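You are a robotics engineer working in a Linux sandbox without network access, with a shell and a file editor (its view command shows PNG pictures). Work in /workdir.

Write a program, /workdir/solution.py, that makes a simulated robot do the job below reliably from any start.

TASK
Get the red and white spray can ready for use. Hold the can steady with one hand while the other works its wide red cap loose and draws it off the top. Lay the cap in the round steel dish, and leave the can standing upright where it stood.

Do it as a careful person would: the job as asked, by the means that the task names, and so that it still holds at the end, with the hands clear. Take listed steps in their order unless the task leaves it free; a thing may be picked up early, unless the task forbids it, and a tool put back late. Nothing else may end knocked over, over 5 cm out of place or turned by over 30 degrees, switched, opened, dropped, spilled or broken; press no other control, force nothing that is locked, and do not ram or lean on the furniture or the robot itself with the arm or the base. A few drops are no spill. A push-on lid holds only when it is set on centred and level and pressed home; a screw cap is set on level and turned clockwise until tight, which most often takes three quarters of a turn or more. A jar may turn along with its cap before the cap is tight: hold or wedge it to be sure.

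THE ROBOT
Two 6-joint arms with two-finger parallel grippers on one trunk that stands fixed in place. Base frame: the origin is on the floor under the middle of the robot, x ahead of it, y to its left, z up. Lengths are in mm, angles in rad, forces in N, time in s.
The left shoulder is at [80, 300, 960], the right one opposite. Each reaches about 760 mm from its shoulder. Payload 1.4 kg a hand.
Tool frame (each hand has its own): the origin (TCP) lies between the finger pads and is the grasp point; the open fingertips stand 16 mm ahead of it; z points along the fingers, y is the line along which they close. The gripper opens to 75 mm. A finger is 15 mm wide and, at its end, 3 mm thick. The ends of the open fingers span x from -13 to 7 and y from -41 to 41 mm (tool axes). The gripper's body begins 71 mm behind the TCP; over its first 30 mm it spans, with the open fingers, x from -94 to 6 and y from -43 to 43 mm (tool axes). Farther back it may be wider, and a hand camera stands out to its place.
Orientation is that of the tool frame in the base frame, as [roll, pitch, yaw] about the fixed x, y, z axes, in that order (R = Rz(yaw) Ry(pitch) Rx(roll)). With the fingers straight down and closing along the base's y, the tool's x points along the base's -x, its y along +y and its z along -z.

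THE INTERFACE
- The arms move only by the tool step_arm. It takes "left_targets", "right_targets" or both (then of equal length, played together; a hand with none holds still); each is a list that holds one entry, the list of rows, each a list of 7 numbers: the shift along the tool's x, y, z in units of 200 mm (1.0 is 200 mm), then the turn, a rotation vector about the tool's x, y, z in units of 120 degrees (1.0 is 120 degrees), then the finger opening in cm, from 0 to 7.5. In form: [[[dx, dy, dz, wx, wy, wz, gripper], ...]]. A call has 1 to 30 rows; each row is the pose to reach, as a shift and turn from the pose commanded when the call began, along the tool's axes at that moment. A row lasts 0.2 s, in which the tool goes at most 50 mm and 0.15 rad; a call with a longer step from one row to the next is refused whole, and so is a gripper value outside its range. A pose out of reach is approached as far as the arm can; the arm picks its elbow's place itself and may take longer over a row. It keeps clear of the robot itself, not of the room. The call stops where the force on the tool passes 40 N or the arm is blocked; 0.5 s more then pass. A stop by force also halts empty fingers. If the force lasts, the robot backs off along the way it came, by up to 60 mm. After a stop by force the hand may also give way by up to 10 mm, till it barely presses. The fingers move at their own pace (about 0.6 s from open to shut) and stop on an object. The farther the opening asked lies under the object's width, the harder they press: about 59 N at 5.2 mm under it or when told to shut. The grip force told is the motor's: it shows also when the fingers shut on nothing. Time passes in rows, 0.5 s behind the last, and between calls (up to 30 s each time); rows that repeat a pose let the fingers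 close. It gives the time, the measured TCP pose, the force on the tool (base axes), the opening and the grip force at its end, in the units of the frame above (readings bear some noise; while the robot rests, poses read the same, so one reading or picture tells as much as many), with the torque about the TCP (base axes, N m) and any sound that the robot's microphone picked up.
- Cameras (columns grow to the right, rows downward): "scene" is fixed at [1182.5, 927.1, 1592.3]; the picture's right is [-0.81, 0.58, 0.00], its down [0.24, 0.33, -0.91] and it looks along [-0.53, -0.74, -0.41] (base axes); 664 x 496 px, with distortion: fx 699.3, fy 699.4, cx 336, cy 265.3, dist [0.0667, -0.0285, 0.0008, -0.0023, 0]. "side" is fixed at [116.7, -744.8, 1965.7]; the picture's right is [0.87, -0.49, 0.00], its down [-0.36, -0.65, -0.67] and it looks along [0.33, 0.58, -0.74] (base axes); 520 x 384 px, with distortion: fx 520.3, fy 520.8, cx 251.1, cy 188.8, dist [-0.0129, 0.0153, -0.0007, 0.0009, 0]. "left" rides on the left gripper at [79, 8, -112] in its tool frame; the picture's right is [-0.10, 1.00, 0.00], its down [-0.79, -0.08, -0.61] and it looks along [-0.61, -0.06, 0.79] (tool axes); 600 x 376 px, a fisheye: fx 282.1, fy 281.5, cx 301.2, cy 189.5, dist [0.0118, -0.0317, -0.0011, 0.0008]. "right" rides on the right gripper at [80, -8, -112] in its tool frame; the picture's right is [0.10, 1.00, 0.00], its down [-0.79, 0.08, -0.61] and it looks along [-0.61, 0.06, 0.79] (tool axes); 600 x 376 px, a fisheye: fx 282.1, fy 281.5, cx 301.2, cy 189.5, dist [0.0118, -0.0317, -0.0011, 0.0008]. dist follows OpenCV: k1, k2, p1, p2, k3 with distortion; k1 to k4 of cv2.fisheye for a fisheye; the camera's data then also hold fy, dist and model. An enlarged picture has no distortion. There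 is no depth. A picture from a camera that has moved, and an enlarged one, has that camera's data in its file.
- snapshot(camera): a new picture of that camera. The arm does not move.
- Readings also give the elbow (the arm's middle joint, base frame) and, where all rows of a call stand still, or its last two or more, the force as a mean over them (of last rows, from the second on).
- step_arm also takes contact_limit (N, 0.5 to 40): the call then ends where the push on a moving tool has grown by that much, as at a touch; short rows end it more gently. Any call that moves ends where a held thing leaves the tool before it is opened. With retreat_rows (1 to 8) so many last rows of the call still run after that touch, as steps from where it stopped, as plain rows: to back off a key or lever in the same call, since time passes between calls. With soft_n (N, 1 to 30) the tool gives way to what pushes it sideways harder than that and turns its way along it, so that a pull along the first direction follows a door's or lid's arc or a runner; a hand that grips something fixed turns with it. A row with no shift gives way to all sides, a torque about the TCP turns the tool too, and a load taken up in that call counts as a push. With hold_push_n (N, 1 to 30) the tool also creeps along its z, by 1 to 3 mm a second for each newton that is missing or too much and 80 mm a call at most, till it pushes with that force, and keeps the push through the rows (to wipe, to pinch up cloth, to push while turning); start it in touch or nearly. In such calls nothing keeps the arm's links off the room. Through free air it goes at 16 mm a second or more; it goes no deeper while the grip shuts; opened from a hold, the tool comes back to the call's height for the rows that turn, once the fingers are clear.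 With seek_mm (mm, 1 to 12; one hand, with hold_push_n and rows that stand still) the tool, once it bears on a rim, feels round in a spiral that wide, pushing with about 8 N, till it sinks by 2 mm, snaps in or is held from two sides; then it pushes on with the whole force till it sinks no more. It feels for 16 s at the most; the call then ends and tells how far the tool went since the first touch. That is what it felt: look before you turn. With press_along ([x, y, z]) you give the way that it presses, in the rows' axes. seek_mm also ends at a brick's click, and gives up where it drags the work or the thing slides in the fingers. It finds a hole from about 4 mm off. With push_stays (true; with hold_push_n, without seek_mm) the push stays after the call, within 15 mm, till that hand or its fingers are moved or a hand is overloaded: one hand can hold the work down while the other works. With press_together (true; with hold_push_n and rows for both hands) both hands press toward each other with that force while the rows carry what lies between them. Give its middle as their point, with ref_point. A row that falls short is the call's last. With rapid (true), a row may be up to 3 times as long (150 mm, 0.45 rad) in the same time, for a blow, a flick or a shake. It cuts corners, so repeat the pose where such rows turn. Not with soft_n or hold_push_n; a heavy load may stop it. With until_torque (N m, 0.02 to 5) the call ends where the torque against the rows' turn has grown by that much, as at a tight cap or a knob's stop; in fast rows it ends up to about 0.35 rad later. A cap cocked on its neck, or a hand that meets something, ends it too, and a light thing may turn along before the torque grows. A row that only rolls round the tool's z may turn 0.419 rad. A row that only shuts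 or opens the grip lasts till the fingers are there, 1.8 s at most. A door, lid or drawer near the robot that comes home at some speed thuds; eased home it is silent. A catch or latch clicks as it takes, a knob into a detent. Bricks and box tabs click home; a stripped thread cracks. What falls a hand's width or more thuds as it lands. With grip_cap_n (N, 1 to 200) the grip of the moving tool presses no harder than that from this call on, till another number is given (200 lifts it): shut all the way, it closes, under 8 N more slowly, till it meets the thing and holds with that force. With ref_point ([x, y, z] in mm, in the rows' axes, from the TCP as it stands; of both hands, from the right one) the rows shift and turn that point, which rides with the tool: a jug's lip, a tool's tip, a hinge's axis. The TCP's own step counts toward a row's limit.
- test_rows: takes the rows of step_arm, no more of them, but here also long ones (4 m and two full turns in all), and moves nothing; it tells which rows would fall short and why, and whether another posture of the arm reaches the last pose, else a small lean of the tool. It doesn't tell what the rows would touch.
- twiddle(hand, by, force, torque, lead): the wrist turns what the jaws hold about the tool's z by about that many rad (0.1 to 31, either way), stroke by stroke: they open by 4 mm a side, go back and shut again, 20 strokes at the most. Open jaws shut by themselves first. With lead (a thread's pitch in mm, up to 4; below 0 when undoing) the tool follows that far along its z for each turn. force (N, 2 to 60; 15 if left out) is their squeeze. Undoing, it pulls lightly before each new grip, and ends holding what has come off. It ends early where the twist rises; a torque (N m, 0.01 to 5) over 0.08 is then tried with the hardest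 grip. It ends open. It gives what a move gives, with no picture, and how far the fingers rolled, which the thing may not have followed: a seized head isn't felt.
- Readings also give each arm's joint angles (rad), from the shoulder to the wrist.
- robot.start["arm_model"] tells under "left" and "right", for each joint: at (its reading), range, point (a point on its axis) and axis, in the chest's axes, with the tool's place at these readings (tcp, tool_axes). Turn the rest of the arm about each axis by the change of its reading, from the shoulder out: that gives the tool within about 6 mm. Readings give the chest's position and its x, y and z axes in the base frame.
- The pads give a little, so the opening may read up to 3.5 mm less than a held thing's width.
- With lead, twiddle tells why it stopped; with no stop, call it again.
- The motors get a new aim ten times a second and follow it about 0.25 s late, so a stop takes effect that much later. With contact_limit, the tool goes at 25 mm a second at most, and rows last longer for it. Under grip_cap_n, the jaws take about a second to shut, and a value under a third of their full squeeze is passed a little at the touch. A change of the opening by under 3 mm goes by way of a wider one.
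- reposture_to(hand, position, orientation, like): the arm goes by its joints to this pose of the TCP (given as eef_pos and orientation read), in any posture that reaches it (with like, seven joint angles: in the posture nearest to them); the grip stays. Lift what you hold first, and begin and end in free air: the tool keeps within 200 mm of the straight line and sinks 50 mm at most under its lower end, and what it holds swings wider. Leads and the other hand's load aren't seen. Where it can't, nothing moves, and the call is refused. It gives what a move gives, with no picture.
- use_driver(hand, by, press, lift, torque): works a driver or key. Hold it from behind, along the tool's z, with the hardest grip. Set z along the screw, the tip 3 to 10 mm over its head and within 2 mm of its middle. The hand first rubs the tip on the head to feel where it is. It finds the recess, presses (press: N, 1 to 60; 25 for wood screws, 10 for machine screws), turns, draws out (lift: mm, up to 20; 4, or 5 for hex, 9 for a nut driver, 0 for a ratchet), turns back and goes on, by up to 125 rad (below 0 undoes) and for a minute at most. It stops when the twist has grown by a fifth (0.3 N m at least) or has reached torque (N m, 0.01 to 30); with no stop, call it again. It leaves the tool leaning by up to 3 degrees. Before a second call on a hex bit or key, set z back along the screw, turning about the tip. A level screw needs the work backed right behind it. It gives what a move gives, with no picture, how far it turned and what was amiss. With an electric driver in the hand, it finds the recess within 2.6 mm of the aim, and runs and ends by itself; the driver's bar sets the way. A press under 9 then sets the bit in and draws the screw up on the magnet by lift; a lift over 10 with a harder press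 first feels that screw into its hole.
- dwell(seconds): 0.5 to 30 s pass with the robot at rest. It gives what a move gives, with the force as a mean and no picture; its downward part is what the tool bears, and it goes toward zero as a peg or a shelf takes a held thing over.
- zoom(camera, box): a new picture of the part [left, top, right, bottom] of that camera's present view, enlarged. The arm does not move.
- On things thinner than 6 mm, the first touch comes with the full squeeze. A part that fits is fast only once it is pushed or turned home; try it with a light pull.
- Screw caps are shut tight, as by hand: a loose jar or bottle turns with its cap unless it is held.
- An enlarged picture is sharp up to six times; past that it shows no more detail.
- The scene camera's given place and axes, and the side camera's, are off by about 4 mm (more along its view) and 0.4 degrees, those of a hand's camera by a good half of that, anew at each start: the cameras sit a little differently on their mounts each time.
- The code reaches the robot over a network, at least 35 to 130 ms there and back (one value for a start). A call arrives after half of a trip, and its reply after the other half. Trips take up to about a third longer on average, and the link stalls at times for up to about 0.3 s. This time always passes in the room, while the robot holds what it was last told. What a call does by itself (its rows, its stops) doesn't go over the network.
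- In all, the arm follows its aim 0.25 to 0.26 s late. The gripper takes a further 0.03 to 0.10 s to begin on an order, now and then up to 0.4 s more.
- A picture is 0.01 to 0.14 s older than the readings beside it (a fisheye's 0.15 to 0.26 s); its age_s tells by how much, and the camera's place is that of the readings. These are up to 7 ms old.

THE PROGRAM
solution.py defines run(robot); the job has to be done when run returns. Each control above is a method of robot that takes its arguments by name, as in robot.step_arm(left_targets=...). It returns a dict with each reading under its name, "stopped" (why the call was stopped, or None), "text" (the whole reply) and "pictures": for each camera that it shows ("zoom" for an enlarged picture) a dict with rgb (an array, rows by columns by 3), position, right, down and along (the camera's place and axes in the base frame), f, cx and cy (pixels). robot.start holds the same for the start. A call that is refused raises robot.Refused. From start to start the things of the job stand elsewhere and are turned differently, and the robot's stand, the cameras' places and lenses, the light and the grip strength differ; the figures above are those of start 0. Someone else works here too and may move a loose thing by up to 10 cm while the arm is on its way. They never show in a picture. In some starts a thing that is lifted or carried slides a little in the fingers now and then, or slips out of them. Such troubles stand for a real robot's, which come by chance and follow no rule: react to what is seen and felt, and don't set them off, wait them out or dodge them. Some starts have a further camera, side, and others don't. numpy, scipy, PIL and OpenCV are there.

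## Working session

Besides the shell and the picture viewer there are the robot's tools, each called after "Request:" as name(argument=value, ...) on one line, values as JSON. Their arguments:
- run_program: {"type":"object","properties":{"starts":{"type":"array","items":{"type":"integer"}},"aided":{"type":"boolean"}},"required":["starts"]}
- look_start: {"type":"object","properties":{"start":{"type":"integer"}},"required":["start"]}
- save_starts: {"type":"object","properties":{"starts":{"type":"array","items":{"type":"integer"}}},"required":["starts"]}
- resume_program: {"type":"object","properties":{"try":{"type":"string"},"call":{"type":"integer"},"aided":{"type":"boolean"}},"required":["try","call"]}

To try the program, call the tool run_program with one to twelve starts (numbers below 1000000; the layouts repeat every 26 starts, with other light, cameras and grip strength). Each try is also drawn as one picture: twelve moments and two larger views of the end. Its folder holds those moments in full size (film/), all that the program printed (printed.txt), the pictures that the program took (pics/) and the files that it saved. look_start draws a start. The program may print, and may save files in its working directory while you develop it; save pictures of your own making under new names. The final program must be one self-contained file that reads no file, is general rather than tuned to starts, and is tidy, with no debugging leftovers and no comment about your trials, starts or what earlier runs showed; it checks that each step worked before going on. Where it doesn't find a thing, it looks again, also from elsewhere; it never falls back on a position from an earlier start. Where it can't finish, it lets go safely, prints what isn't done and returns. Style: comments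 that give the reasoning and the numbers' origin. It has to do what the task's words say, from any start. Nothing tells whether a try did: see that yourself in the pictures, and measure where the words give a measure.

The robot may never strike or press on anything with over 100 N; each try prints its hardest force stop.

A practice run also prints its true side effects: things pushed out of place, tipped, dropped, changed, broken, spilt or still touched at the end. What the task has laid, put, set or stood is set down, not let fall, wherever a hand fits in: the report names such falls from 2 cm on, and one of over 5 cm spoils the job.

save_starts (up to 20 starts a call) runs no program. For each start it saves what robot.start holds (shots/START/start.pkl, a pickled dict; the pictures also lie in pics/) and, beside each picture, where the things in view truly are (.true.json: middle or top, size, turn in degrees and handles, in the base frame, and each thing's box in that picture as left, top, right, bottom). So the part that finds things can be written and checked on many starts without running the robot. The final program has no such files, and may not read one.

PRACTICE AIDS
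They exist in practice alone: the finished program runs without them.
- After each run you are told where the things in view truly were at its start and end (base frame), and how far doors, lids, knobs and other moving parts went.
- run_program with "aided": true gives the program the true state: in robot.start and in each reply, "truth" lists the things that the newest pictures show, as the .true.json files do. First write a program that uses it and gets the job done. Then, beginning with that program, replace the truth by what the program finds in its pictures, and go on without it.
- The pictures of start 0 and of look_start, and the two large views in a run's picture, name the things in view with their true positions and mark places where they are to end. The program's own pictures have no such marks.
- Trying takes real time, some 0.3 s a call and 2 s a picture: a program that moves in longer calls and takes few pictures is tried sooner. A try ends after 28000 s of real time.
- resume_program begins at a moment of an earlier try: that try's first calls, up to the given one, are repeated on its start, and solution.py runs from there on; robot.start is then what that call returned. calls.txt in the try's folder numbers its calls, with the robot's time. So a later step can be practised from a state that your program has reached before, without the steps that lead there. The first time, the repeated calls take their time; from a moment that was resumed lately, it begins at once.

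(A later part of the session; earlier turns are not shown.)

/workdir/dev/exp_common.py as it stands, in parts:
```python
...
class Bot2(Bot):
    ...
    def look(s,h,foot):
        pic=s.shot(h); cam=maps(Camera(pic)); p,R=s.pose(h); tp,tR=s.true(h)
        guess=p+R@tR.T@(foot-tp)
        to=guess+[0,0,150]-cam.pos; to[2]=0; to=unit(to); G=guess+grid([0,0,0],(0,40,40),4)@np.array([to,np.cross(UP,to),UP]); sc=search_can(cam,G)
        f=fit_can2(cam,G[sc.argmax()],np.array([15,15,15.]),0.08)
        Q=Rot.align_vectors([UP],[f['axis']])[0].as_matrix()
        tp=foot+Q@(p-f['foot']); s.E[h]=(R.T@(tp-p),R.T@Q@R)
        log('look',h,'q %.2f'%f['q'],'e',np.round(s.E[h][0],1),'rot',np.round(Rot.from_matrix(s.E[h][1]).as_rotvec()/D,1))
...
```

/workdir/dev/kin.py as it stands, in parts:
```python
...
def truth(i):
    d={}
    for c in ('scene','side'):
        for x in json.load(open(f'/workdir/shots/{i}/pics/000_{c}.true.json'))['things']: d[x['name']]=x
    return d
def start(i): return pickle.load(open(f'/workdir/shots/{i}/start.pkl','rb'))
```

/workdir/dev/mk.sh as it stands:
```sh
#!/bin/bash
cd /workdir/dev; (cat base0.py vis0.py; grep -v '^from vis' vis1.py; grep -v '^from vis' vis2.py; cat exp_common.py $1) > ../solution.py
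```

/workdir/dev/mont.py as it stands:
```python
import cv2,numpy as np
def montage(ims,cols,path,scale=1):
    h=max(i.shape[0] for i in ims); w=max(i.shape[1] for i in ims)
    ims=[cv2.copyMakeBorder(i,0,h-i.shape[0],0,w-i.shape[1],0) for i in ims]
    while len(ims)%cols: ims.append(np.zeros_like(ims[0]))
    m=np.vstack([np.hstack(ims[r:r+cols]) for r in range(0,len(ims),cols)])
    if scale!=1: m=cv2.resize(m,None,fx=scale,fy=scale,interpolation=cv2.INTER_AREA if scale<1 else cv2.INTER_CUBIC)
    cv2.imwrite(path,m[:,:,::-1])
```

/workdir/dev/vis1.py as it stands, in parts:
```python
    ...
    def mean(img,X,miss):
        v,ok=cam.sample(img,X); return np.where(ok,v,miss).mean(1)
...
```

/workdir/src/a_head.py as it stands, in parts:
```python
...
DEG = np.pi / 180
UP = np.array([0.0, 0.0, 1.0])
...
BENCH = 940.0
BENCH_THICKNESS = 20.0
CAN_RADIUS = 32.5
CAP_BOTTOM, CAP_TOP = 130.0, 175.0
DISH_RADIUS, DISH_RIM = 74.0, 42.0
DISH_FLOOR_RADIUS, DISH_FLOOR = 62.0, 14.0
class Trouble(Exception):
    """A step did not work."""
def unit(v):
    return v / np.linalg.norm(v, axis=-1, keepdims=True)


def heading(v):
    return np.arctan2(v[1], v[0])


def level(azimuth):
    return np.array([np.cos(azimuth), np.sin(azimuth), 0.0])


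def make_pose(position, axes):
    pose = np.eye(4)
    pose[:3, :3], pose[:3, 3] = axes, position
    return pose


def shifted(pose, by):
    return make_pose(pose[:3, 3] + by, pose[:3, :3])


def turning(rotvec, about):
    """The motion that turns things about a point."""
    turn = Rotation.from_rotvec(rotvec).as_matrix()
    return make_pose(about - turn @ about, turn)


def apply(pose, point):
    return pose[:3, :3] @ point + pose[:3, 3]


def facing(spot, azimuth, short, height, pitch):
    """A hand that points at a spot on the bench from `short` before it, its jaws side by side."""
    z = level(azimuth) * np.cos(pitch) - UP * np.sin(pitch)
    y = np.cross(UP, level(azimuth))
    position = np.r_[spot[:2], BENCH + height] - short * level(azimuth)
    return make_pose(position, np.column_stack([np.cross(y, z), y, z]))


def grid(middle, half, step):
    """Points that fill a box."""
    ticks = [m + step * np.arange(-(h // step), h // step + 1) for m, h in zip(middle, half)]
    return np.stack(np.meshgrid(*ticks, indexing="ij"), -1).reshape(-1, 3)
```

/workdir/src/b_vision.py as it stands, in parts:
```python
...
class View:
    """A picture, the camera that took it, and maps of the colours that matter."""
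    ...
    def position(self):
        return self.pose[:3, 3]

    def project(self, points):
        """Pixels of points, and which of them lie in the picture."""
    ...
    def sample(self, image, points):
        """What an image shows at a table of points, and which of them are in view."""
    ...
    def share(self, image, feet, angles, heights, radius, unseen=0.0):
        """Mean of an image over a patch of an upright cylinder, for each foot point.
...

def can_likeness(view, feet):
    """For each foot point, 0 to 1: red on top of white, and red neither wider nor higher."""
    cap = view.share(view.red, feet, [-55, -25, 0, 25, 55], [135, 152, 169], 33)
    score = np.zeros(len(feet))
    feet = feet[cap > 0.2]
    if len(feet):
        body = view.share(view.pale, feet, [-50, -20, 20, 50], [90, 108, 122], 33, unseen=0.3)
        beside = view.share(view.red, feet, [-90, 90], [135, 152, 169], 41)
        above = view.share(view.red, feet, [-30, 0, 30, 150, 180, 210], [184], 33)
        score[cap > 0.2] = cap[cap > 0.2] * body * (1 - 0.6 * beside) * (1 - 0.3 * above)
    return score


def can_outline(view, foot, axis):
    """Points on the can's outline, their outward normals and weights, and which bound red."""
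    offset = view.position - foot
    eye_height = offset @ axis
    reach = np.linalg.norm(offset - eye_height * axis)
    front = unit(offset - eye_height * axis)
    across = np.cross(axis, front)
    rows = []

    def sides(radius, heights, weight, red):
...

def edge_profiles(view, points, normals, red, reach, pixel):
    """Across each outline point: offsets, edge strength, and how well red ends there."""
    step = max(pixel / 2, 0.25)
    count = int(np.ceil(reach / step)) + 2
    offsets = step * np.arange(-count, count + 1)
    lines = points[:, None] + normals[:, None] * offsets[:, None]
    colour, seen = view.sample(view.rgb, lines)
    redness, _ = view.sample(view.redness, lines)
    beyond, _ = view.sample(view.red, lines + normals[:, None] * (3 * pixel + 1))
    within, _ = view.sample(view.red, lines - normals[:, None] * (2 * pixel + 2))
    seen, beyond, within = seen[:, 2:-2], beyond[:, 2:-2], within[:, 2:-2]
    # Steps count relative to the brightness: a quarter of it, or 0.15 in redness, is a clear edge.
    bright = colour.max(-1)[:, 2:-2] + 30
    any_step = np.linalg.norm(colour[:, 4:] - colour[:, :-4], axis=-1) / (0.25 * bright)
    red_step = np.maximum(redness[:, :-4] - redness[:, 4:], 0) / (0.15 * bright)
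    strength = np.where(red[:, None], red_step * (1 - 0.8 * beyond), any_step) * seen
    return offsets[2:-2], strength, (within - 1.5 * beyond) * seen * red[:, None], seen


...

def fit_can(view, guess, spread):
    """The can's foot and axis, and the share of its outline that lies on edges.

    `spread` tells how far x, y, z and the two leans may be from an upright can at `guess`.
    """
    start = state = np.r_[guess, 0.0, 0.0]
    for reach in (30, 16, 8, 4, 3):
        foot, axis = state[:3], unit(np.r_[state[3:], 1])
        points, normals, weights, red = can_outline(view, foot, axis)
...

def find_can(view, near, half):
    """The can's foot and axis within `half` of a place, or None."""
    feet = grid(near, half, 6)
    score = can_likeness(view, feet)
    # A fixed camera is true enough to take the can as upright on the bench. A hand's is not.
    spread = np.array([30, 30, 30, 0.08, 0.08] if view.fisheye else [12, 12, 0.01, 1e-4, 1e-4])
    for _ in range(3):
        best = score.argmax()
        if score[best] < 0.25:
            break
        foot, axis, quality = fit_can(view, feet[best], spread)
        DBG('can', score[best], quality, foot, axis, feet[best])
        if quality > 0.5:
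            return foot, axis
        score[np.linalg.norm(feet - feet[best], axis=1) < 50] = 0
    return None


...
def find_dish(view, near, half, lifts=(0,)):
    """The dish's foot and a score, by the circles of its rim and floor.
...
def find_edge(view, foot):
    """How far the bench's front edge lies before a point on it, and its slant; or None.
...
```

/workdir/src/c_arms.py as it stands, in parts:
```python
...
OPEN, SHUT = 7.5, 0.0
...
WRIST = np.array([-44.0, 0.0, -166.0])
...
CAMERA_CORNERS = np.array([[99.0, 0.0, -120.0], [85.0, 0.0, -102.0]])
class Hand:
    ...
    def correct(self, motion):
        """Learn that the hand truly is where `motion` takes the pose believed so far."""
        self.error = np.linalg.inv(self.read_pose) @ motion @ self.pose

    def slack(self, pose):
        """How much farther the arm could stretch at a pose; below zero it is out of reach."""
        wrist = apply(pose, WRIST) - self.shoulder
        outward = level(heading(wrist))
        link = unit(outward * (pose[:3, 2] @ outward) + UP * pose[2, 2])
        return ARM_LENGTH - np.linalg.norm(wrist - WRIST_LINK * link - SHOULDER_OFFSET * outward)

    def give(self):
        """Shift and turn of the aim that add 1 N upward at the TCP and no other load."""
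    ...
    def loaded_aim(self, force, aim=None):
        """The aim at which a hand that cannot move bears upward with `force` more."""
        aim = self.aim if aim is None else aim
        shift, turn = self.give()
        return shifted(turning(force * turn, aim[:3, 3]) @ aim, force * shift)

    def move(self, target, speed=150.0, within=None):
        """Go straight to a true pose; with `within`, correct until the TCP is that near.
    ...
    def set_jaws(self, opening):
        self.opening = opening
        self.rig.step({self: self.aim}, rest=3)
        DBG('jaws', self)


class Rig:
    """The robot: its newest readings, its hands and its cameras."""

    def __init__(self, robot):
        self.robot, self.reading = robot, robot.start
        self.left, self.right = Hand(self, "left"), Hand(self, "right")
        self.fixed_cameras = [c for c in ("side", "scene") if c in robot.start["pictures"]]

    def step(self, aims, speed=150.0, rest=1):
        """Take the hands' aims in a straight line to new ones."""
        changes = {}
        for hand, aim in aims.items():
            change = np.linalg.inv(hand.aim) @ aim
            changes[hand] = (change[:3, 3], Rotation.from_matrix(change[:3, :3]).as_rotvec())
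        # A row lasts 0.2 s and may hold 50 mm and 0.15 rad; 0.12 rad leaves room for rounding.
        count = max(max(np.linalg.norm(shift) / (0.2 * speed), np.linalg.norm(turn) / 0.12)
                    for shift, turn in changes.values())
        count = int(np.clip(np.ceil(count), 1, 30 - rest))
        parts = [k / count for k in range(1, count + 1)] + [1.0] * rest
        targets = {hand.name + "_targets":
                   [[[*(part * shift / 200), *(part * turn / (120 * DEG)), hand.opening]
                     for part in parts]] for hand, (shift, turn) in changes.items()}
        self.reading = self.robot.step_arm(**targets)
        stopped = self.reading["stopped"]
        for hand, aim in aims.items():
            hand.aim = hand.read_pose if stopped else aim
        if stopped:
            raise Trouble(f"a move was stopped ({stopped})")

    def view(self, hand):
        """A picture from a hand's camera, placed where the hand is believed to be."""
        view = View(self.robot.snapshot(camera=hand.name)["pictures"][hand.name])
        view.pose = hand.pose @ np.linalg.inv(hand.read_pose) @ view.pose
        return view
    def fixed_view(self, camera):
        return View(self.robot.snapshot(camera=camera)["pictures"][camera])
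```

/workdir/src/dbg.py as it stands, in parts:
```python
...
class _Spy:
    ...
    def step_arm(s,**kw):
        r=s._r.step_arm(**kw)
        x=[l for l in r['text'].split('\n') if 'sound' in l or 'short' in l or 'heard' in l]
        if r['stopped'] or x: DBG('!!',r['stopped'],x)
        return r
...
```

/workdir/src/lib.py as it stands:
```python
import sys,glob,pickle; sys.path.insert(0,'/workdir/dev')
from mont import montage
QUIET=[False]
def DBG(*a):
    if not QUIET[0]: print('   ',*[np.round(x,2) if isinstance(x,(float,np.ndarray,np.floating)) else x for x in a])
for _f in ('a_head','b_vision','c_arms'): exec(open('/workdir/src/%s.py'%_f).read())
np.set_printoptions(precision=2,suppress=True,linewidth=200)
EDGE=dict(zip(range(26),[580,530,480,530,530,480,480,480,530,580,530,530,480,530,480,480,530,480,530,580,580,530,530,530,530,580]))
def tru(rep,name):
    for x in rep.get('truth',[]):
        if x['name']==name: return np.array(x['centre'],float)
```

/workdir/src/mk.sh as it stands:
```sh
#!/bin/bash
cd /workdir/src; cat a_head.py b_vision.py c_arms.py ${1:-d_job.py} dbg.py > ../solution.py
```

View /workdir/pics/g.png

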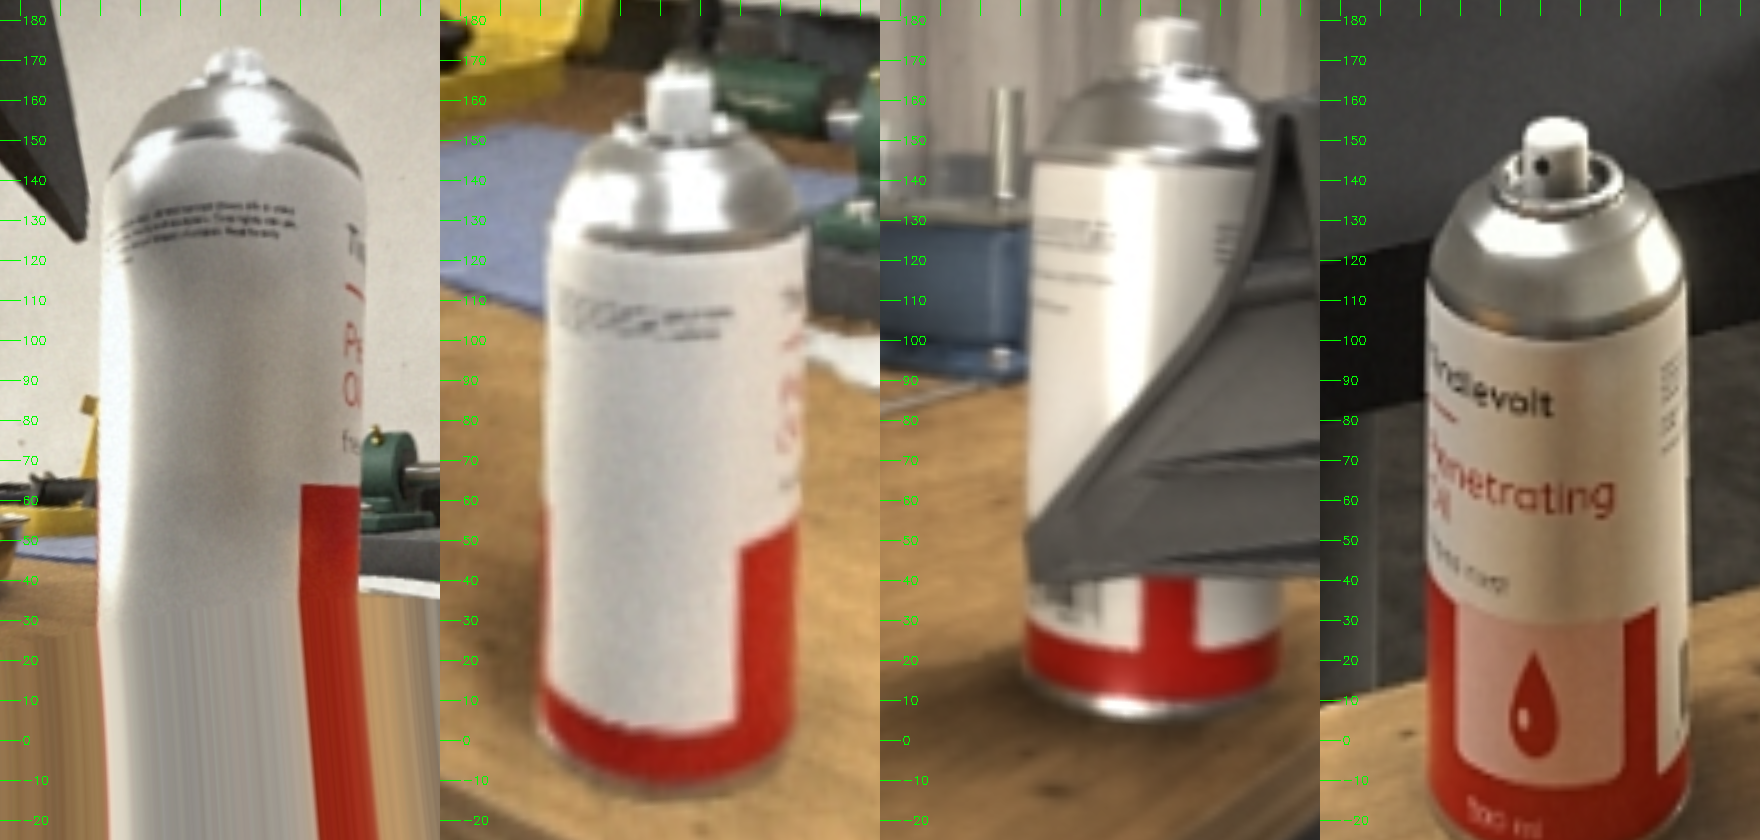

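```bash
cd /workdir/src && cp -r ../src ../src_v1 && python3 - <<'EOF'
import re
s=open('a_head.py').read()
s=s.replace("BENCH_THICKNESS = 20.0","BENCH_THICKNESS = 22.0")
open('a_head.py','w').write(s)

s=open('b_vision.py').read()
a=s.index('def can_likeness'); b=s.index('def edge_profiles')
s=s[:a]+'''def can_likeness(view, feet, capped):
    """For each foot point, 0 to 1: a white body, with red just where the can has it.

    The red is that of the cap or, once it is off, of the band round the label's foot.
    """
    heights, beyond = ([135, 152, 169], 184) if capped else ([7, 11], -6)
    red = view.share(view.red, feet, [-55, -25, 0, 25, 55], heights, 33, 0 if capped else 0.5)
    score = np.zeros(len(feet))
    feet = feet[red > 0.2]
    if len(feet):
        body = view.share(view.pale, feet, [-50, -20, 20, 50], [90, 108, 122], 33, unseen=0.3)
        wider = view.share(view.red, feet, [-90, 90], heights, 41)
        longer = view.share(view.red, feet, [-30, 0, 30] + capped * [150, 180, 210], [beyond], 33)
        score[red > 0.2] = red[red > 0.2] * body * (1 - 0.6 * wider) * (1 - 0.3 * longer)
    return score


def can_outline(view, foot, axis, capped):
    """Points on the can's outline, their outward normals and weights, and which bound red."""
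    offset = view.position - foot
    eye_height = offset @ axis
    reach = np.linalg.norm(offset - eye_height * axis)
    front = unit(offset - eye_height * axis)
    across = np.cross(axis, front)
    rows = []

    def sides(radius, heights, weight, red):
        for sign in (-1, 1):
            normal = radius / reach * front + sign * np.sqrt(1 - (radius / reach) ** 2) * across
            rows.extend((foot + radius * normal + h * axis, normal, weight, red) for h in heights)

    def arc(radius, height, middle, count, outward, weight, red):
        for angle in np.radians(middle + np.linspace(-60, 60, count)):
            radial = np.cos(angle) * front + np.sin(angle) * across
            point = foot + radius * radial + height * axis
            normal = unit(np.cross(point - view.position, np.cross(axis, radial)))
            rows.append((point, normal * np.sign(normal @ axis) * outward, weight, red))

    def dome(radius, height, weight):
        sight = offset - height * axis
        near, sight = radius / np.linalg.norm(sight), unit(sight)
        for angle in np.radians([-62, -54, -46, -38, 38, 46, 54, 62]):
            outward = np.cos(angle) * np.cross(sight, across) + np.sin(angle) * across
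            normal = near * sight + np.sqrt(1 - near ** 2) * outward
            rows.append((foot + height * axis + radius * normal, normal, weight, False))

    # The label runs from a red band 3.5 over the bench up to 125.5. Arcs weigh most, as they
    # alone tell the height and the lean.
    sides(CAN_RADIUS, np.linspace(18, 120, 18), 0.4, False)
    sides(CAN_RADIUS, (6, 9, 12), 0.8, True)
    arc(CAN_RADIUS, 3.5, 0, 9, -1, 2.0, True)
    if capped:      # the cap tapers from radius 32.8 to a rounded top of 30.5
        sides(32.6, np.linspace(134, 147, 4), 0.8, True)
        sides(32.2, np.linspace(151, 168, 5), 0.8, True)
        arc(32.8, CAP_BOTTOM, 0, 11, -1, 1.5, True)
        arc(30.5, CAP_TOP, 180 if eye_height > CAP_TOP else 0, 9, 1, 1.2, True)
    else:           # the steel shoulder is part of a ball
        arc(CAN_RADIUS, 125.5, 0, 11, 1, 1.2, False)
        dome(34.0, 115.5, 1.0)
    return [np.array(column) for column in zip(*rows)]


'''+s[b:]
s=s.replace("def fit_can(view, guess, spread):","def fit_can(view, guess, spread, capped):")
s=s.replace("can_outline(view, foot, axis)\n        pixel","can_outline(view, foot, axis, capped)\n        pixel")
s=s.replace("def find_can(view, near, half):","def find_can(view, near, half, capped):")
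s=s.replace("can_likeness(view, feet)\n    # A","can_likeness(view, feet, capped)\n    # A")
s=s.replace("fit_can(view, feet[best], spread)","fit_can(view, feet[best], spread, capped)")
s+='''

def cap_likeness(view, centres):
    """For each centre, 0 to 1: a red thing of the loose cap's size, whichever way it lies.

    Its outline is always between 23 (half its height) and 40 (half its diagonal) from the centre.
    """
    sight = unit(view.position - centres)[:, None]
    across = unit(np.cross(UP, sight))
    angle = (np.arange(12) * np.pi / 6)[None, :, None]
    ring = np.cos(angle) * across + np.sin(angle) * np.cross(sight, across)
    inner, middle, outer = (np.prod(view.sample(view.red, centres[:, None] + radius * ring), 0).mean(1)
                            for radius in (10, 22, 48))
    return inner * middle * (1 - outer)
'''
open('b_vision.py','w').write(s)

s=open('c_arms.py').read()
s=s.replace('''        wrist = apply(pose, WRIST) - self.shoulder
''','''        pose = pose @ np.linalg.inv(self.error)
        wrist = apply(pose, WRIST) - self.shoulder
''')
s=s.replace('''        self.rig.step({self: self.aim}, rest=3)
''','''        self.rig.step({self: self.aim}, rest=3)
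''')
s=s.replace('''        self.reading = self.robot.step_arm(**targets)
        stopped = self.reading["stopped"]
        for hand, aim in aims.items():
            hand.aim = hand.read_pose if stopped else aim
        if stopped:
''','''        try:
            self.reading = self.robot.step_arm(**targets)
        except self.robot.Refused as refusal:
            raise Trouble(f"a move was refused ({refusal})") from refusal
        stopped = self.reading["stopped"]
        for hand, aim in aims.items():
            # Where a move fell short, the robot's next one starts from where the hand got to.
            fell_short = stopped or f"{hand.name} hand out of reach" in self.reading["text"]
            hand.aim = hand.read_pose if fell_short else aim
        if stopped:
''')
open('c_arms.py','w').write(s)
EOF
cat > d_job.py <<'EOF'


# ---------------------------------------------------------------------------------------------
# The job
# ---------------------------------------------------------------------------------------------

# The right hand. Steeper than 18 degrees its body would meet the cap. At 10 degrees its camera
# hangs 77 under the TCP and its fingers stand 97 over it.
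HOLD_PITCH = 10 * DEG
CARRY_HEIGHT = 100.0    # on the label, with the camera 23 clear of the bench
HOLD_HEIGHT = 38.0      # the fingers then end some 20 under those of the left hand
HOLD_DEPTH = 3.0        # the TCP goes this far past the can's axis, where the pads are wider
CARRY_LIFT = 18.0       # the wrist sags under the can; from so low it stays standing if it slips
CAN_WEIGHT = 4.0        # N
HOME_WITHIN = 8.0       # a can farther than this from its own place is set there again
# The left hand.
CAP_GRIP = 158.0        # a little over the cap's middle, which keeps the hand high in the dish
CAP_SHORT = 2.0         # the TCP stays this far before the cap's axis, for the sake of reach
CAP_DRAW = 50.0         # the nozzle stands 31 up into the cap
HANDS_APART = 80 * DEG  # seen from above; the two grippers then clear each other
LAST_LOOK = 30.0        # from here the fingertips are still 7 clear of the can
DISH_SCORE = 0.47       # the dish scores 0.5 to 0.85, the best of the clutter up to 0.45


def dish_clearance(spot, azimuth, dish):
    """Gap between the dish and the can with the right hand's fingers and camera."""
    ahead, aside = level(azimuth), np.cross(UP, level(azimuth))
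    parts = [(0, 0, CAN_RADIUS), (-5, 38, 10), (-5, -38, 10), (-45, 48, 13), (-45, -48, 13),
             (-125, 0, 20)]
    return min(distance(spot + a * ahead + b * aside, dish) - radius
               for a, b, radius in parts) - DISH_RADIUS


def camera_drop(pitch):
    """How far a hand's camera hangs under its TCP."""
    return (CAMERA_CORNERS @ [np.cos(pitch), 0, np.sin(pitch)]).max()


def hold_pose(spot, azimuth, height, short=-HOLD_DEPTH):
    return facing(spot, azimuth, short, height, HOLD_PITCH)


def overview_pose(spot, azimuth):
    """Over everything near the edge, with the can and the edge in the hand camera's view."""
    return facing(spot, azimuth, 220, 180, 52 * DEG)


class Job:
    def __init__(self, robot):
        self.rig = Rig(robot)
        self.left, self.right = self.rig.left, self.rig.right
        # Places are those that the right hand finds; the other cameras are matched to it.
        self.can = self.dish = self.edge = None
        self.camera_offsets = {}
        self.home = None            # the can's own place, and the right hand's azimuth there
        self.turned = 0.0           # how far the can has been turned since
        self.capped = True
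        self.grip_pitch = 0.0       # the left hand's pitch at which the cap in it is level
        # Out from under the bench's edge: up, and 20 back so that the fingers clear it.
        self.rests = {hand: facing(hand.position, 0, 20, 150, 55 * DEG)
                      for hand in (self.left, self.right)}

    # ---- looking ----

    def rough_can(self):
        """The can by the fixed cameras, to within 40, anywhere in the arms' reach; or None."""
        for camera in self.rig.fixed_cameras:
            view = self.rig.fixed_view(camera)
            found = find_can(view, np.array([650, 0, BENCH]), (220, 450, 0), self.capped)
            if found:
                return found[0]
        return None

    def rough_dish(self, match_to_can=False):
        """Renew the dish's place by the fixed camera that sees it best, if one does.

        Such a camera errs alike for the dish and the can, whose place the right hand has found.
        """
        best = DISH_SCORE
        for camera in self.rig.fixed_cameras:
            view = self.rig.fixed_view(camera)
            found = match_to_can and find_can(view, self.can, (54, 54, 0), self.capped)
            if found:
                self.camera_offsets[camera] = self.can - found[0]
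            dish, score = find_dish(view, (self.edge + 150, 50), (130, 400))
            if score > best:
                best, self.dish = score, dish + self.camera_offsets.get(camera, 0)
        DBG('rough dish', self.dish)

    def sight_can(self, hand, window):
        """Look at the can and learn from it how the hand truly stands. Gives the view and foot.

        The can stands upright on the bench, which tells the hand's lean and height.
        """
        view = self.rig.view(hand)
        found = find_can(view, self.can, window, self.capped)
        if not found:
            return view, None
        foot, axis = found
        motion = turning(np.cross(axis, UP), hand.position)
        offset = self.can - apply(motion, foot)
        motion = shifted(motion, offset if hand is self.left else offset * UP)
        hand.correct(motion)
        view.pose, foot = motion @ view.pose, apply(motion, foot)
        DBG('sight', hand, foot, hand.error[:3, 3], Rotation.from_matrix(hand.error[:3, :3]).as_rotvec() / DEG)
        return view, foot

    def can_places(self):
        """Where to look for the can, and from how far aside: the likely first, then all along."""
        for aside in (0, 15 * DEG, -15 * DEG):
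            if self.can is not None:
                yield self.can, aside
            rough = self.rough_can()
            if rough is not None:
                yield rough, -aside
        for y in (-150, -350, 50):
            yield np.array([620, y, BENCH]), 0

    def survey(self):
        """Measure the can and the bench's edge with the right hand's camera."""
        right = self.right
        for self.can, aside in self.can_places():
            right.move(overview_pose(self.can, heading(self.can - right.shoulder) + aside))
            view, foot = self.sight_can(right, (150, 150, 54))
            if foot is None:
                continue
            if distance(foot, self.can) > 45:       # off to the side the fit is less true
                self.can = foot
                right.move(overview_pose(foot, heading(foot - right.shoulder) + aside))
                view, foot = self.sight_can(right, (54, 54, 54))
            edge = foot is not None and find_edge(view, foot)
            if edge:
                # The robot stands square to the bench, so any slant of the edge is the hand's.
                right.correct(turning(-edge[1] * UP, right.position))
                self.can = apply(turning(-edge[1] * UP, right.position), foot)
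                self.edge = self.can[0] - edge[0]
                DBG('survey', self.can, self.edge)
                return
        raise Trouble("no upright can was found")

    def before(self, place, azimuth, short, height, pitch):
        """The left hand's pose before a place, as near to `short` as it reaches."""
        poses = [facing(place, azimuth, short + more, height, pitch) for more in range(0, 200, 10)]
        return next((pose for pose in poses if self.left.slack(pose) > 8), poses[-1])

    def look_at_dish(self, place, short):
        """Measure the dish near a place with the left hand's camera. False if it is not there."""
        left = self.left
        azimuth = heading(place - left.shoulder)
        pose = self.before(place, azimuth, short, 135, 40 * DEG)
        if left.position[2] > BENCH + CAP_TOP:     # not down before the hand is clear of the can
            left.move(self.before(place, azimuth, short, CAP_GRIP + CAP_DRAW, 20 * DEG), speed=120)
        left.move(pose, speed=120)
        dish, score = find_dish(self.rig.view(left), place, (110, 110), np.arange(-20, 21, 4))
        if score > DISH_SCORE:
            left.correct(make_pose(UP * (BENCH - dish[2]), np.eye(3)))
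            self.dish = np.r_[dish[:2], BENCH]
        return score > DISH_SCORE

    def sight_dish(self):
        """Measure the dish from close by; if it is not where it was, look along the bench."""
        places = [] if self.dish is None else [(self.dish, 60), (self.dish, 130)]
        places += [(np.array([self.edge + 130, self.can[1] + aside, BENCH]), 130)
                   for aside in (200, 330, 460)]
        for place, short in places:
            if not self.look_at_dish(place, short):
                continue
            # A dish found far from the aim is measured, and so confirmed, by a second look.
            if (short == 60 and distance(self.dish, place) < 35) or self.look_at_dish(self.dish, 60):
                return
        raise Trouble("the dish was not found")

    # ---- planning ----

    def cap_pitch(self, spot, azimuth, margin):
        """The steepest pitch at which the left hand can draw the cap off, or None."""
        for pitch in np.radians([15, 10, 5, 0]):
            if self.left.slack(facing(spot, azimuth, 0, CAP_GRIP + CAP_DRAW, pitch)) > margin:
                return pitch
        return None

    def way_clearance(self, start_azimuth, spot, azimuth):
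        """The least gap to the dish while the can is carried straight to a spot."""
        return min(dish_clearance(self.can + part * (spot - self.can),
                                  start_azimuth + part * (azimuth - start_azimuth), self.dish)
                   for part in np.linspace(0.1, 1, 10))

    def choose_spot(self, start_azimuth, may_stay):
        """The nearest spot at which both hands can work, and the right hand's azimuth there."""
        spots = list(grid((self.edge + 62, self.can[1] + 120, BENCH), (16, 220, 0), 8))
        options = []
        for spot in spots + [self.can] * may_stay:
            # A carried can lands up to 8 off its aim, so a new spot needs that much more room.
            stays = spot is self.can
            margin = 14 if stays else 22
            for azimuth in np.radians([30, 20, 40, 10]):
                # The camera's front, 115 behind the TCP and 24 wide, must miss the edge.
                overhang = (self.edge - spot[0] + (115 - HOLD_DEPTH) * np.cos(azimuth)
                            - 12 * np.sin(azimuth))
                pitch = self.cap_pitch(spot, azimuth - HANDS_APART, margin + 6)
                reach = self.right.slack(hold_pose(spot, azimuth, CARRY_HEIGHT + CARRY_LIFT))
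                if pitch is None or min(overhang, reach) < margin:
                    continue
                # In mm of way: a flat left hand, carrying at all and a can near the edge cost extra.
                cost = 0.8 * (15 - pitch / DEG) ** 2 + abs(azimuth / DEG - 30)
                if not stays:
                    cost += 100 if self.home is None else 400
                    cost += distance(spot, self.can) + 3 * max(0, self.edge + 60 - spot[0])
                options.append((cost, spot, azimuth))
        best = (np.inf, None, None)
        for cost, spot, azimuth in sorted(options, key=lambda option: option[0]):
            if cost > best[0]:
                break
            gap = self.way_clearance(azimuth if spot is self.can else start_azimuth, spot, azimuth)
            cost += 10 * max(0, 28 - gap)
            if dish_clearance(spot, azimuth, self.dish) > 5 and cost < best[0]:
                best = (cost, spot, azimuth)
        DBG('plan', best)
        if best[1] is None:
            raise Trouble("there is no free spot at which both hands reach the can")
        return best[1:]

    def laying(self):
        """TCP's spot, azimuth, pitch and lowest height for laying the cap in the dish.

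        At 28 degrees the camera stays 12 over the bench while the cap lies on the dish's floor.
        For a far dish the hand is flatter and uses the near side, up to 24 of the 29 to spare.
        """
        natural = heading(self.dish - self.left.shoulder)
        options = []
        for azimuth in natural - np.radians([0, 6, 12, 18, 24]):
            for short in (0, 8, 16, 24):
                spot = self.dish - (short + CAP_SHORT) * level(azimuth)
                # The gripper is 122 wide, and passes the can on its way.
                behind = np.clip((self.can - spot) @ level(azimuth), -200, 0)
                gap = distance(self.can, spot + behind * level(azimuth)) - CAN_RADIUS - 61
                for pitch in np.radians(np.arange(28, 4, -2)):
                    lowest = max(DISH_FLOOR + CAP_GRIP - CAP_BOTTOM - 6, camera_drop(pitch) + 3)
                    if self.left.slack(facing(spot, azimuth, 0, lowest + 5, pitch)) > 1:
                        cost = 28 - pitch / DEG + short / 8 + max(0, 20 - gap) / 2
                        options.append((cost, spot, azimuth, pitch, lowest))
                        break
        if not options:
            raise Trouble("the dish is out of the left hand's reach")
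        return min(options, key=lambda option: option[0])[1:]

    # ---- the can ----

    def check_can(self, window):
        """Look at the can from where the right hand is, and take over the place it finds."""
        _, foot = self.sight_can(self.right, window)
        if foot is None or distance(foot, self.can) > 22:
            raise Trouble("the can is not where it was")
        # So small a change is the arm's own error, which shifts the bench and the dish alike.
        self.edge += foot[0] - self.can[0]
        self.dish = self.dish + foot - self.can
        self.can = foot

    def close_in(self, azimuth):
        """Bring the right hand just before the can, looking twice on the way."""
        self.right.move(facing(self.can, azimuth, 90, CARRY_HEIGHT + 5, 27 * DEG))
        self.check_can((120, 120, 42))
        self.right.move(hold_pose(self.can, azimuth, CARRY_HEIGHT, LAST_LOOK), within=3)
        # The bare can's red band is out of view from here; the fit starts where it just stood.
        self.check_can((42, 42, 30) if self.capped else (0, 0, 0))

    def grip_can(self, azimuth, height):
        """From the last look: line up, slide the fingers round the can, sink and shut."""
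        right = self.right
        right.move(hold_pose(self.can, azimuth, CARRY_HEIGHT, LAST_LOOK - 5), within=1.5)
        right.move(hold_pose(self.can, azimuth, CARRY_HEIGHT), speed=50, within=3)
        if height < CARRY_HEIGHT:
            right.move(hold_pose(self.can, azimuth, height), speed=60, within=3)
        right.grip()

    def carry_can(self, start_azimuth, spot, azimuth):
        """From the last look: take the can, stand it at a spot, and let go of it."""
        right = self.right
        height = CARRY_HEIGHT + CARRY_LIFT
        if self.way_clearance(start_azimuth, spot, azimuth) < 8:
            height += DISH_FLOOR + CAP_TOP - CAP_BOTTOM     # over the dish with the cap in it
        self.grip_can(start_azimuth, CARRY_HEIGHT)
        self.rig.step({right: right.loaded_aim(CAN_WEIGHT + 1)}, speed=60)
        DBG('load', right)
        right.move(hold_pose(self.can, start_azimuth, height), speed=60, within=4)
        self.turned += azimuth - start_azimuth
        self.can = spot
        right.move(hold_pose(spot, azimuth, height), speed=80, within=2.5)
        if not right.holds:
            raise Trouble("the can slipped out of the fingers")
        self.let_go_of_can()

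    def let_go_of_can(self):
        """Stand the can on the bench if it is lifted, open, and draw the right hand back."""
        right = self.right
        if right.holds and right.position[2] > BENCH + CARRY_HEIGHT - 10:
            right.set_down(BENCH + CARRY_HEIGHT - 25, CAN_WEIGHT + 1)
        if right.opening == SHUT or distance(right.position, self.can) < 55:
            right.set_jaws(OPEN)
            right.back_off(55)

    def hold_can(self):
        """Get the right hand to hold the can low down, at a spot where the left can work.

        Gives the hand's azimuth.
        """
        for _ in range(3):
            self.survey()
            self.rough_dish(match_to_can=True)
            if self.dish is None:
                self.sight_dish()
                self.left.move(self.rests[self.left])
            natural = heading(self.can - self.right.shoulder)
            spot, azimuth = self.choose_spot(natural, may_stay=True)
            stays = spot is self.can
            start_azimuth = azimuth if stays else natural
            self.close_in(start_azimuth)
            self.home = self.home or (self.can, start_azimuth)
            if stays:
                self.grip_can(azimuth, HOLD_HEIGHT)
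                return azimuth
            self.rough_dish()
            self.carry_can(natural, *self.choose_spot(natural, may_stay=False))
        raise Trouble("the can did not come to stand where both hands reach it")

    def stand_can_back(self):
        """Set the can on its own place, turned as it was, until a look finds it there."""
        spot, azimuth = self.home
        self.let_go_of_can()
        for _ in range(4):
            self.survey()
            self.close_in(azimuth + self.turned)
            DBG('home', self.can - spot, self.turned / DEG)
            if distance(self.can, spot) < HOME_WITHIN and abs(self.turned) < 10 * DEG:
                return
            self.rough_dish()
            self.carry_can(azimuth + self.turned, spot, azimuth)
        raise Trouble("the can did not come to stand on its own place")

    # ---- the cap ----

    def take_cap(self, azimuth):
        """With the can held: grip the cap, work it loose and draw it up off the nozzle."""
        left, right = self.left, self.right
        pitch = 20 * DEG
        for short, height, within in ((130, CAP_GRIP + 20, None), (LAST_LOOK, CAP_GRIP, 3)):
            left.move(facing(self.can, azimuth, short, height, pitch), within=within)
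            if self.sight_can(left, (54, 54, 54))[1] is None:
                raise Trouble("the left hand does not see the cap")
            if not within:
                pitch = self.grip_pitch = self.cap_pitch(self.can, azimuth, 15) or 0.0
        left.move(facing(self.can, azimuth, LAST_LOOK - 5, CAP_GRIP, pitch), within=1.5)
        left.move(facing(self.can, azimuth, CAP_SHORT, CAP_GRIP, pitch), speed=50, within=2.5)
        left.grip()

        # Twist to and fro under a pull that grows by 1.5 N a stroke; the cap gives at 5 to 9 N.
        # The right hand bears down as much, so that the can stays on the bench.
        right_aim = right.aim
        apart = left.position[2] - right.position[2]
        for stroke in range(16):
            twist = (6 if stroke == 0 else 12) * (-1) ** stroke * DEG
            left_aim = left.loaded_aim(1.5, turning(twist * UP, left.aim[:3, 3]) @ left.aim)
            self.rig.step({left: left_aim, right: right.loaded_aim(-1.5)}, speed=40)
            DBG('pull', 1.5 * (stroke + 1), left, right)
            loose = left.position[2] - right.position[2] > apart + 12
            if loose:
                break
        self.rig.step({right: right_aim})
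        if not loose:
            self.rig.step({left: left.loaded_aim(-1.5 * 16)})
            raise Trouble("the cap does not come loose")
        self.capped = False
        left.move(facing(self.can, azimuth, CAP_SHORT, CAP_GRIP + CAP_DRAW, pitch), speed=60, within=5)
        if not left.holds:
            raise Trouble("the cap slipped out of the fingers")

    def lay_cap(self):
        """Lower the cap until the dish bears it, let go, and look that it lies there."""
        left = self.left
        self.rough_dish()
        self.sight_dish()
        spot, azimuth, pitch, lowest = self.laying()
        DBG('laying', spot, azimuth / DEG, pitch / DEG, lowest)
        # At 100 the cap clears the rim by 20. Where the arm is stretched, flatter reaches higher.
        poses = [facing(spot, azimuth, 0, 100, pitch - flatter * DEG) for flatter in range(0, 12, 2)]
        over = next((pose for pose in poses if left.slack(pose) > 3), poses[-1])
        left.move(over, speed=100, within=4)
        left.move(facing(spot, azimuth, 0, max(72, lowest + 4), pitch), speed=50)
        if not left.holds:
            raise Trouble("the cap slipped out of the fingers")
        left.set_down(BENCH + lowest + 4, 1.1)
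        self.rig.view(left)  # DBG
        left.set_jaws(OPEN)
        left.move(shifted(over, 10 * UP - 8 * level(azimuth)), speed=60)
        if not self.cap_in_dish():
            raise Trouble("the cap is not in the dish")

    def cap_in_dish(self):
        """Look from before the dish. A cap in it has its centre 23 to 33 over the floor."""
        left = self.left
        left.move(self.before(self.dish, heading(self.dish - left.shoulder), 120, 150, 45 * DEG))
        centres = grid(self.dish + (DISH_FLOOR + 28) * UP, (36, 36, 4), 4)
        score = cap_likeness(self.rig.view(left), centres)
        DBG('in dish', score.max(), centres[score.argmax()] - self.dish)
        return score.max() > 0.4

    def work(self):
        self.can = self.rough_can()
        self.rig.step(self.rests)
        self.take_cap(self.hold_can() - HANDS_APART)
        self.lay_cap()
        self.left.move(self.rests[self.left])
        self.stand_can_back()
        self.right.back_off(40)
        self.right.move(overview_pose(self.can, self.home[1]))


def run(robot):
    job = Job(robot)
    try:
        job.work()
    except Trouble as trouble:
        DBG('TROUBLE', trouble)
        print("Not done:", trouble)
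EOF
python3 - <<'EOF'
s=open('/workdir/src/a_head.py').read()
s=s.replace('''def heading(v):''','''def distance(a, b):
    """Seen from above."""
    return np.hypot(a[0] - b[0], a[1] - b[1])


def heading(v):''')
open('/workdir/src/a_head.py','w').write(s)
s=open('/workdir/src/c_arms.py').read()
s=s.replace('''        DBG('jaws', self)
''','''        DBG('jaws', self)

    def grip(self):
        self.set_jaws(SHUT)
        if not self.holds:
            raise Trouble(f"the {self.name} hand's grip missed")

    def back_off(self, by):
        """Draw back level, the way the fingers came."""
        self.move(shifted(self.pose, -by * level(heading(self.pose[:3, 2]))), speed=60)

    def set_down(self, lowest, force):
        """Sink until what is below has taken `force`, or the TCP is down at `lowest`.

        The force is told by how far the aim has gone on without the hand.
        """
        per_newton, taken = self.give()[0][2], 0.0
        while taken < force and self.position[2] > lowest:
            before = self.position[2]
            self.rig.step({self: self.loaded_aim(-1)}, speed=40)
            taken += 1 - (before - self.position[2]) / per_newton
            DBG('down', self, taken)
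''')
open('/workdir/src/c_arms.py','w').write(s)
EOF
cat > t_plan.py <<'EOF'
exec(open('lib.py').read()); exec(open('d_job.py').read()); import kin,time
QUIET[0]=True
class Rb: pass
for i in range(26):
    r=Rb(); r.start=kin.start(i); T=kin.truth(i); j=Job(r)
    d=T.get('steel parts dish') or T['parts dish']; j.dish=np.r_[np.array(d.get('centre',d.get('top')),float)[:2],BENCH]; j.can=np.r_[T['lid']['centre'][:2],BENCH]; j.edge=EDGE[i]
    t0=time.time()
    try:
        a0=heading(j.can-j.right.shoulder); spot,az=j.choose_spot(a0,True); gap=j.way_clearance(a0,spot,az); c=j.can; j.can=spot
        sp,a,p,lo=j.laying()
        print(i,c[:2],'->',spot[:2],'e+%.0f az %.0f p %.0f gap %.0f'%(spot[0]-j.edge,az/DEG,j.cap_pitch(spot,az-HANDS_APART,15)/DEG,gap),'STAY' if spot is c else '','lay %.0f az %.0f p %.0f'%(np.linalg.norm(sp-j.dish),a/DEG,p/DEG),j.dish[:2])
    except Trouble as e: print(i,e)
EOF
python3 t_plan.py
cat > t_bare.py <<'EOF'
exec(open('lib.py').read())
ims=[]
for f,w in [('013_start13/s13_right',0),('013_start13/s14_right',0),('013_start13/s15_right',150),('013_start13/s16_scene',-1)]:
    r=pickle.load(open('/workdir/runs/%s.pkl'%f,'rb')); v=View(r['pictures'][f.split('_')[-1]]); c=tru(r,'penetrating oil can')-[0,0,81]
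    print(f,c); x=find_can(v,c,(w,w,54*(w>0)) if w>=0 else (220,450,0),False)
    im=r['pictures'][f.split('_')[-1]]['rgb'].copy()
    if x:
        for u in v.project(can_outline(v,*x,False)[0])[0]: cv2.circle(im,tuple(int(round(x)) for x in u),1,(0,255,0),-1)
    ims.append(im[:376,100:500].copy())
montage(ims,4,'/workdir/pics/g.png',1)
EOF
python3 t_bare.py
```

```text
0 [ 635. -134.] -> [634.   2.] e+54 az 40 p 10 gap 105  lay 2 az -8 p 28 [675. 209.]
1 [684. -67.] -> [592. -11.] e+62 az 30 p 15 gap 97  lay 2 az -11 p 28 [645. 185.]
2 [520. -81.] -> [520. -81.] e+40 az 30 p 15 gap 106 STAY lay 2 az -19 p 28 [618. 107.]
3 [ 676. -162.] -> [584. -74.] e+54 az 30 p 10 gap 35  lay 2 az -23 p 28 [613.  65.]
4 [ 591. -250.] -> [592. -58.] e+62 az 30 p 10 gap 108  lay 2 az -14 p 28 [625. 156.]
5 [ 565. -143.] -> [ 542. -135.] e+62 az 30 p 10 gap 182  lay 2 az -15 p 28 [627. 146.]
6 [ 524. -246.] -> [ 542. -134.] e+62 az 30 p 10 gap 63  lay 2 az -28 p 28 [570.  34.]
7 [522. -40.] -> [522. -40.] e+42 az 30 p 15 gap 133 STAY lay 2 az -11 p 28 [567. 197.]
8 [ 607. -279.] -> [592. -63.] e+62 az 30 p 10 gap 46  lay 2 az -21 p 28 [662.  73.]
9 [ 620. -186.] -> [626. -18.] e+46 az 40 p 10 gap 57  lay 2 az -15 p 28 [687. 134.]
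10 [663. -79.] -> [592. -63.] e+62 az 30 p 10 gap 76  lay 2 az -17 p 28 [635. 119.]
11 [ 658. -119.] -> [592. -63.] e+62 az 30 p 10 gap 111  lay 2 az -14 p 28 [617. 156.]
12 [ 550. -197.] -> [ 534. -149.] e+54 az 40 p 10 gap 29  lay 2 az -32 p 28 [562. -16.]
13 [588. -67.] -> [588. -67.] e+58 az 30 p 10 gap 123 STAY lay 2 az -13 p 28 [613. 168.]
14 [ 597. -222.] -> [ 534. -174.] e+54 az 30 p 5 gap 26  lay 2 az -34 p 28 [595. -56.]
15 [568. -92.] -> [568. -92.] e+88 az 10 p 5 gap 174 STAY lay 2 az -11 p 28 [612. 197.]
16 [624. -28.] -> [592. -12.] e+62 az 30 p 15 gap 33  lay 2 az -17 p 28 [631. 122.]
17 [536. -84.] -> [536. -84.] e+56 az 30 p 15 gap 82 STAY lay 2 az -21 p 28 [620.  85.]
18 [601. -96.] -> [601. -96.] e+71 az 30 p 5 gap 131 STAY lay 2 az -15 p 28 [631. 147.]
19 [621. -98.] -> [621. -98.] e+41 az 30 p 0 gap 130 STAY lay 2 az -15 p 28 [688. 132.]
20 [ 649. -210.] -> [626. -90.] e+46 az 40 p 0 gap 24  lay 26 az -32 p 12 [744. -34.]
21 [603. -39.] -> [603. -39.] e+73 az 30 p 10 gap 65 STAY lay 2 az -17 p 28 [695. 106.]
22 [ 613. -160.] -> [592. -64.] e+62 az 30 p 10 gap 168  lay 2 az -9 p 28 [618. 214.]
23 [720. -77.] -> [592. -61.] e+62 az 30 p 10 gap 45  lay 2 az -20 p 28 [611.  95.]
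24 [ 637. -246.] -> [592. -62.] e+62 az 30 p 10 gap 110  lay 2 az -15 p 28 [633. 151.]
25 [627. -90.] -> [627. -90.] e+47 az 30 p 0 gap 115 STAY lay 2 az -15 p 28 [688. 126.]
013_start13/s13_right [579. -64. 940.]
    can 0.5 0.92 [578.96 -65.36 950.95] [0.04 0.   1.  ] [579. -64. 940.]
013_start13/s14_right [579. -64. 940.]
    can 0.5 0.71 [581.82 -64.46 947.22] [-0.   -0.01  1.  ] [579. -64. 940.]
013_start13/s15_right [579. -64. 940.]
    can 1.0 0.84 [580.63 -64.06 947.69] [-0.01 -0.04  1.  ] [621. -40. 916.]
013_start13/s16_scene [579. -64. 940.]
    can 0.83 0.94 [592.22 -65.08 940.  ] [ 0. -0.  1.] [591. -64. 940.]
```

View /workdir/pics/g.png

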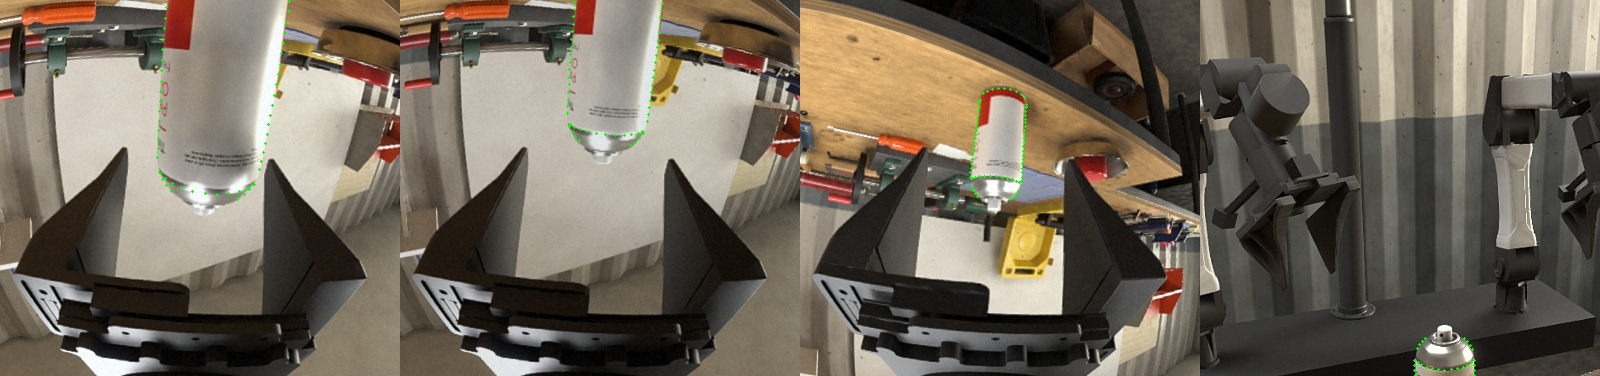

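```bash
cd /workdir/src && ./mk.sh && python3 -c "import ast;ast.parse(open('../solution.py').read())"
```

```text
(no output)
```

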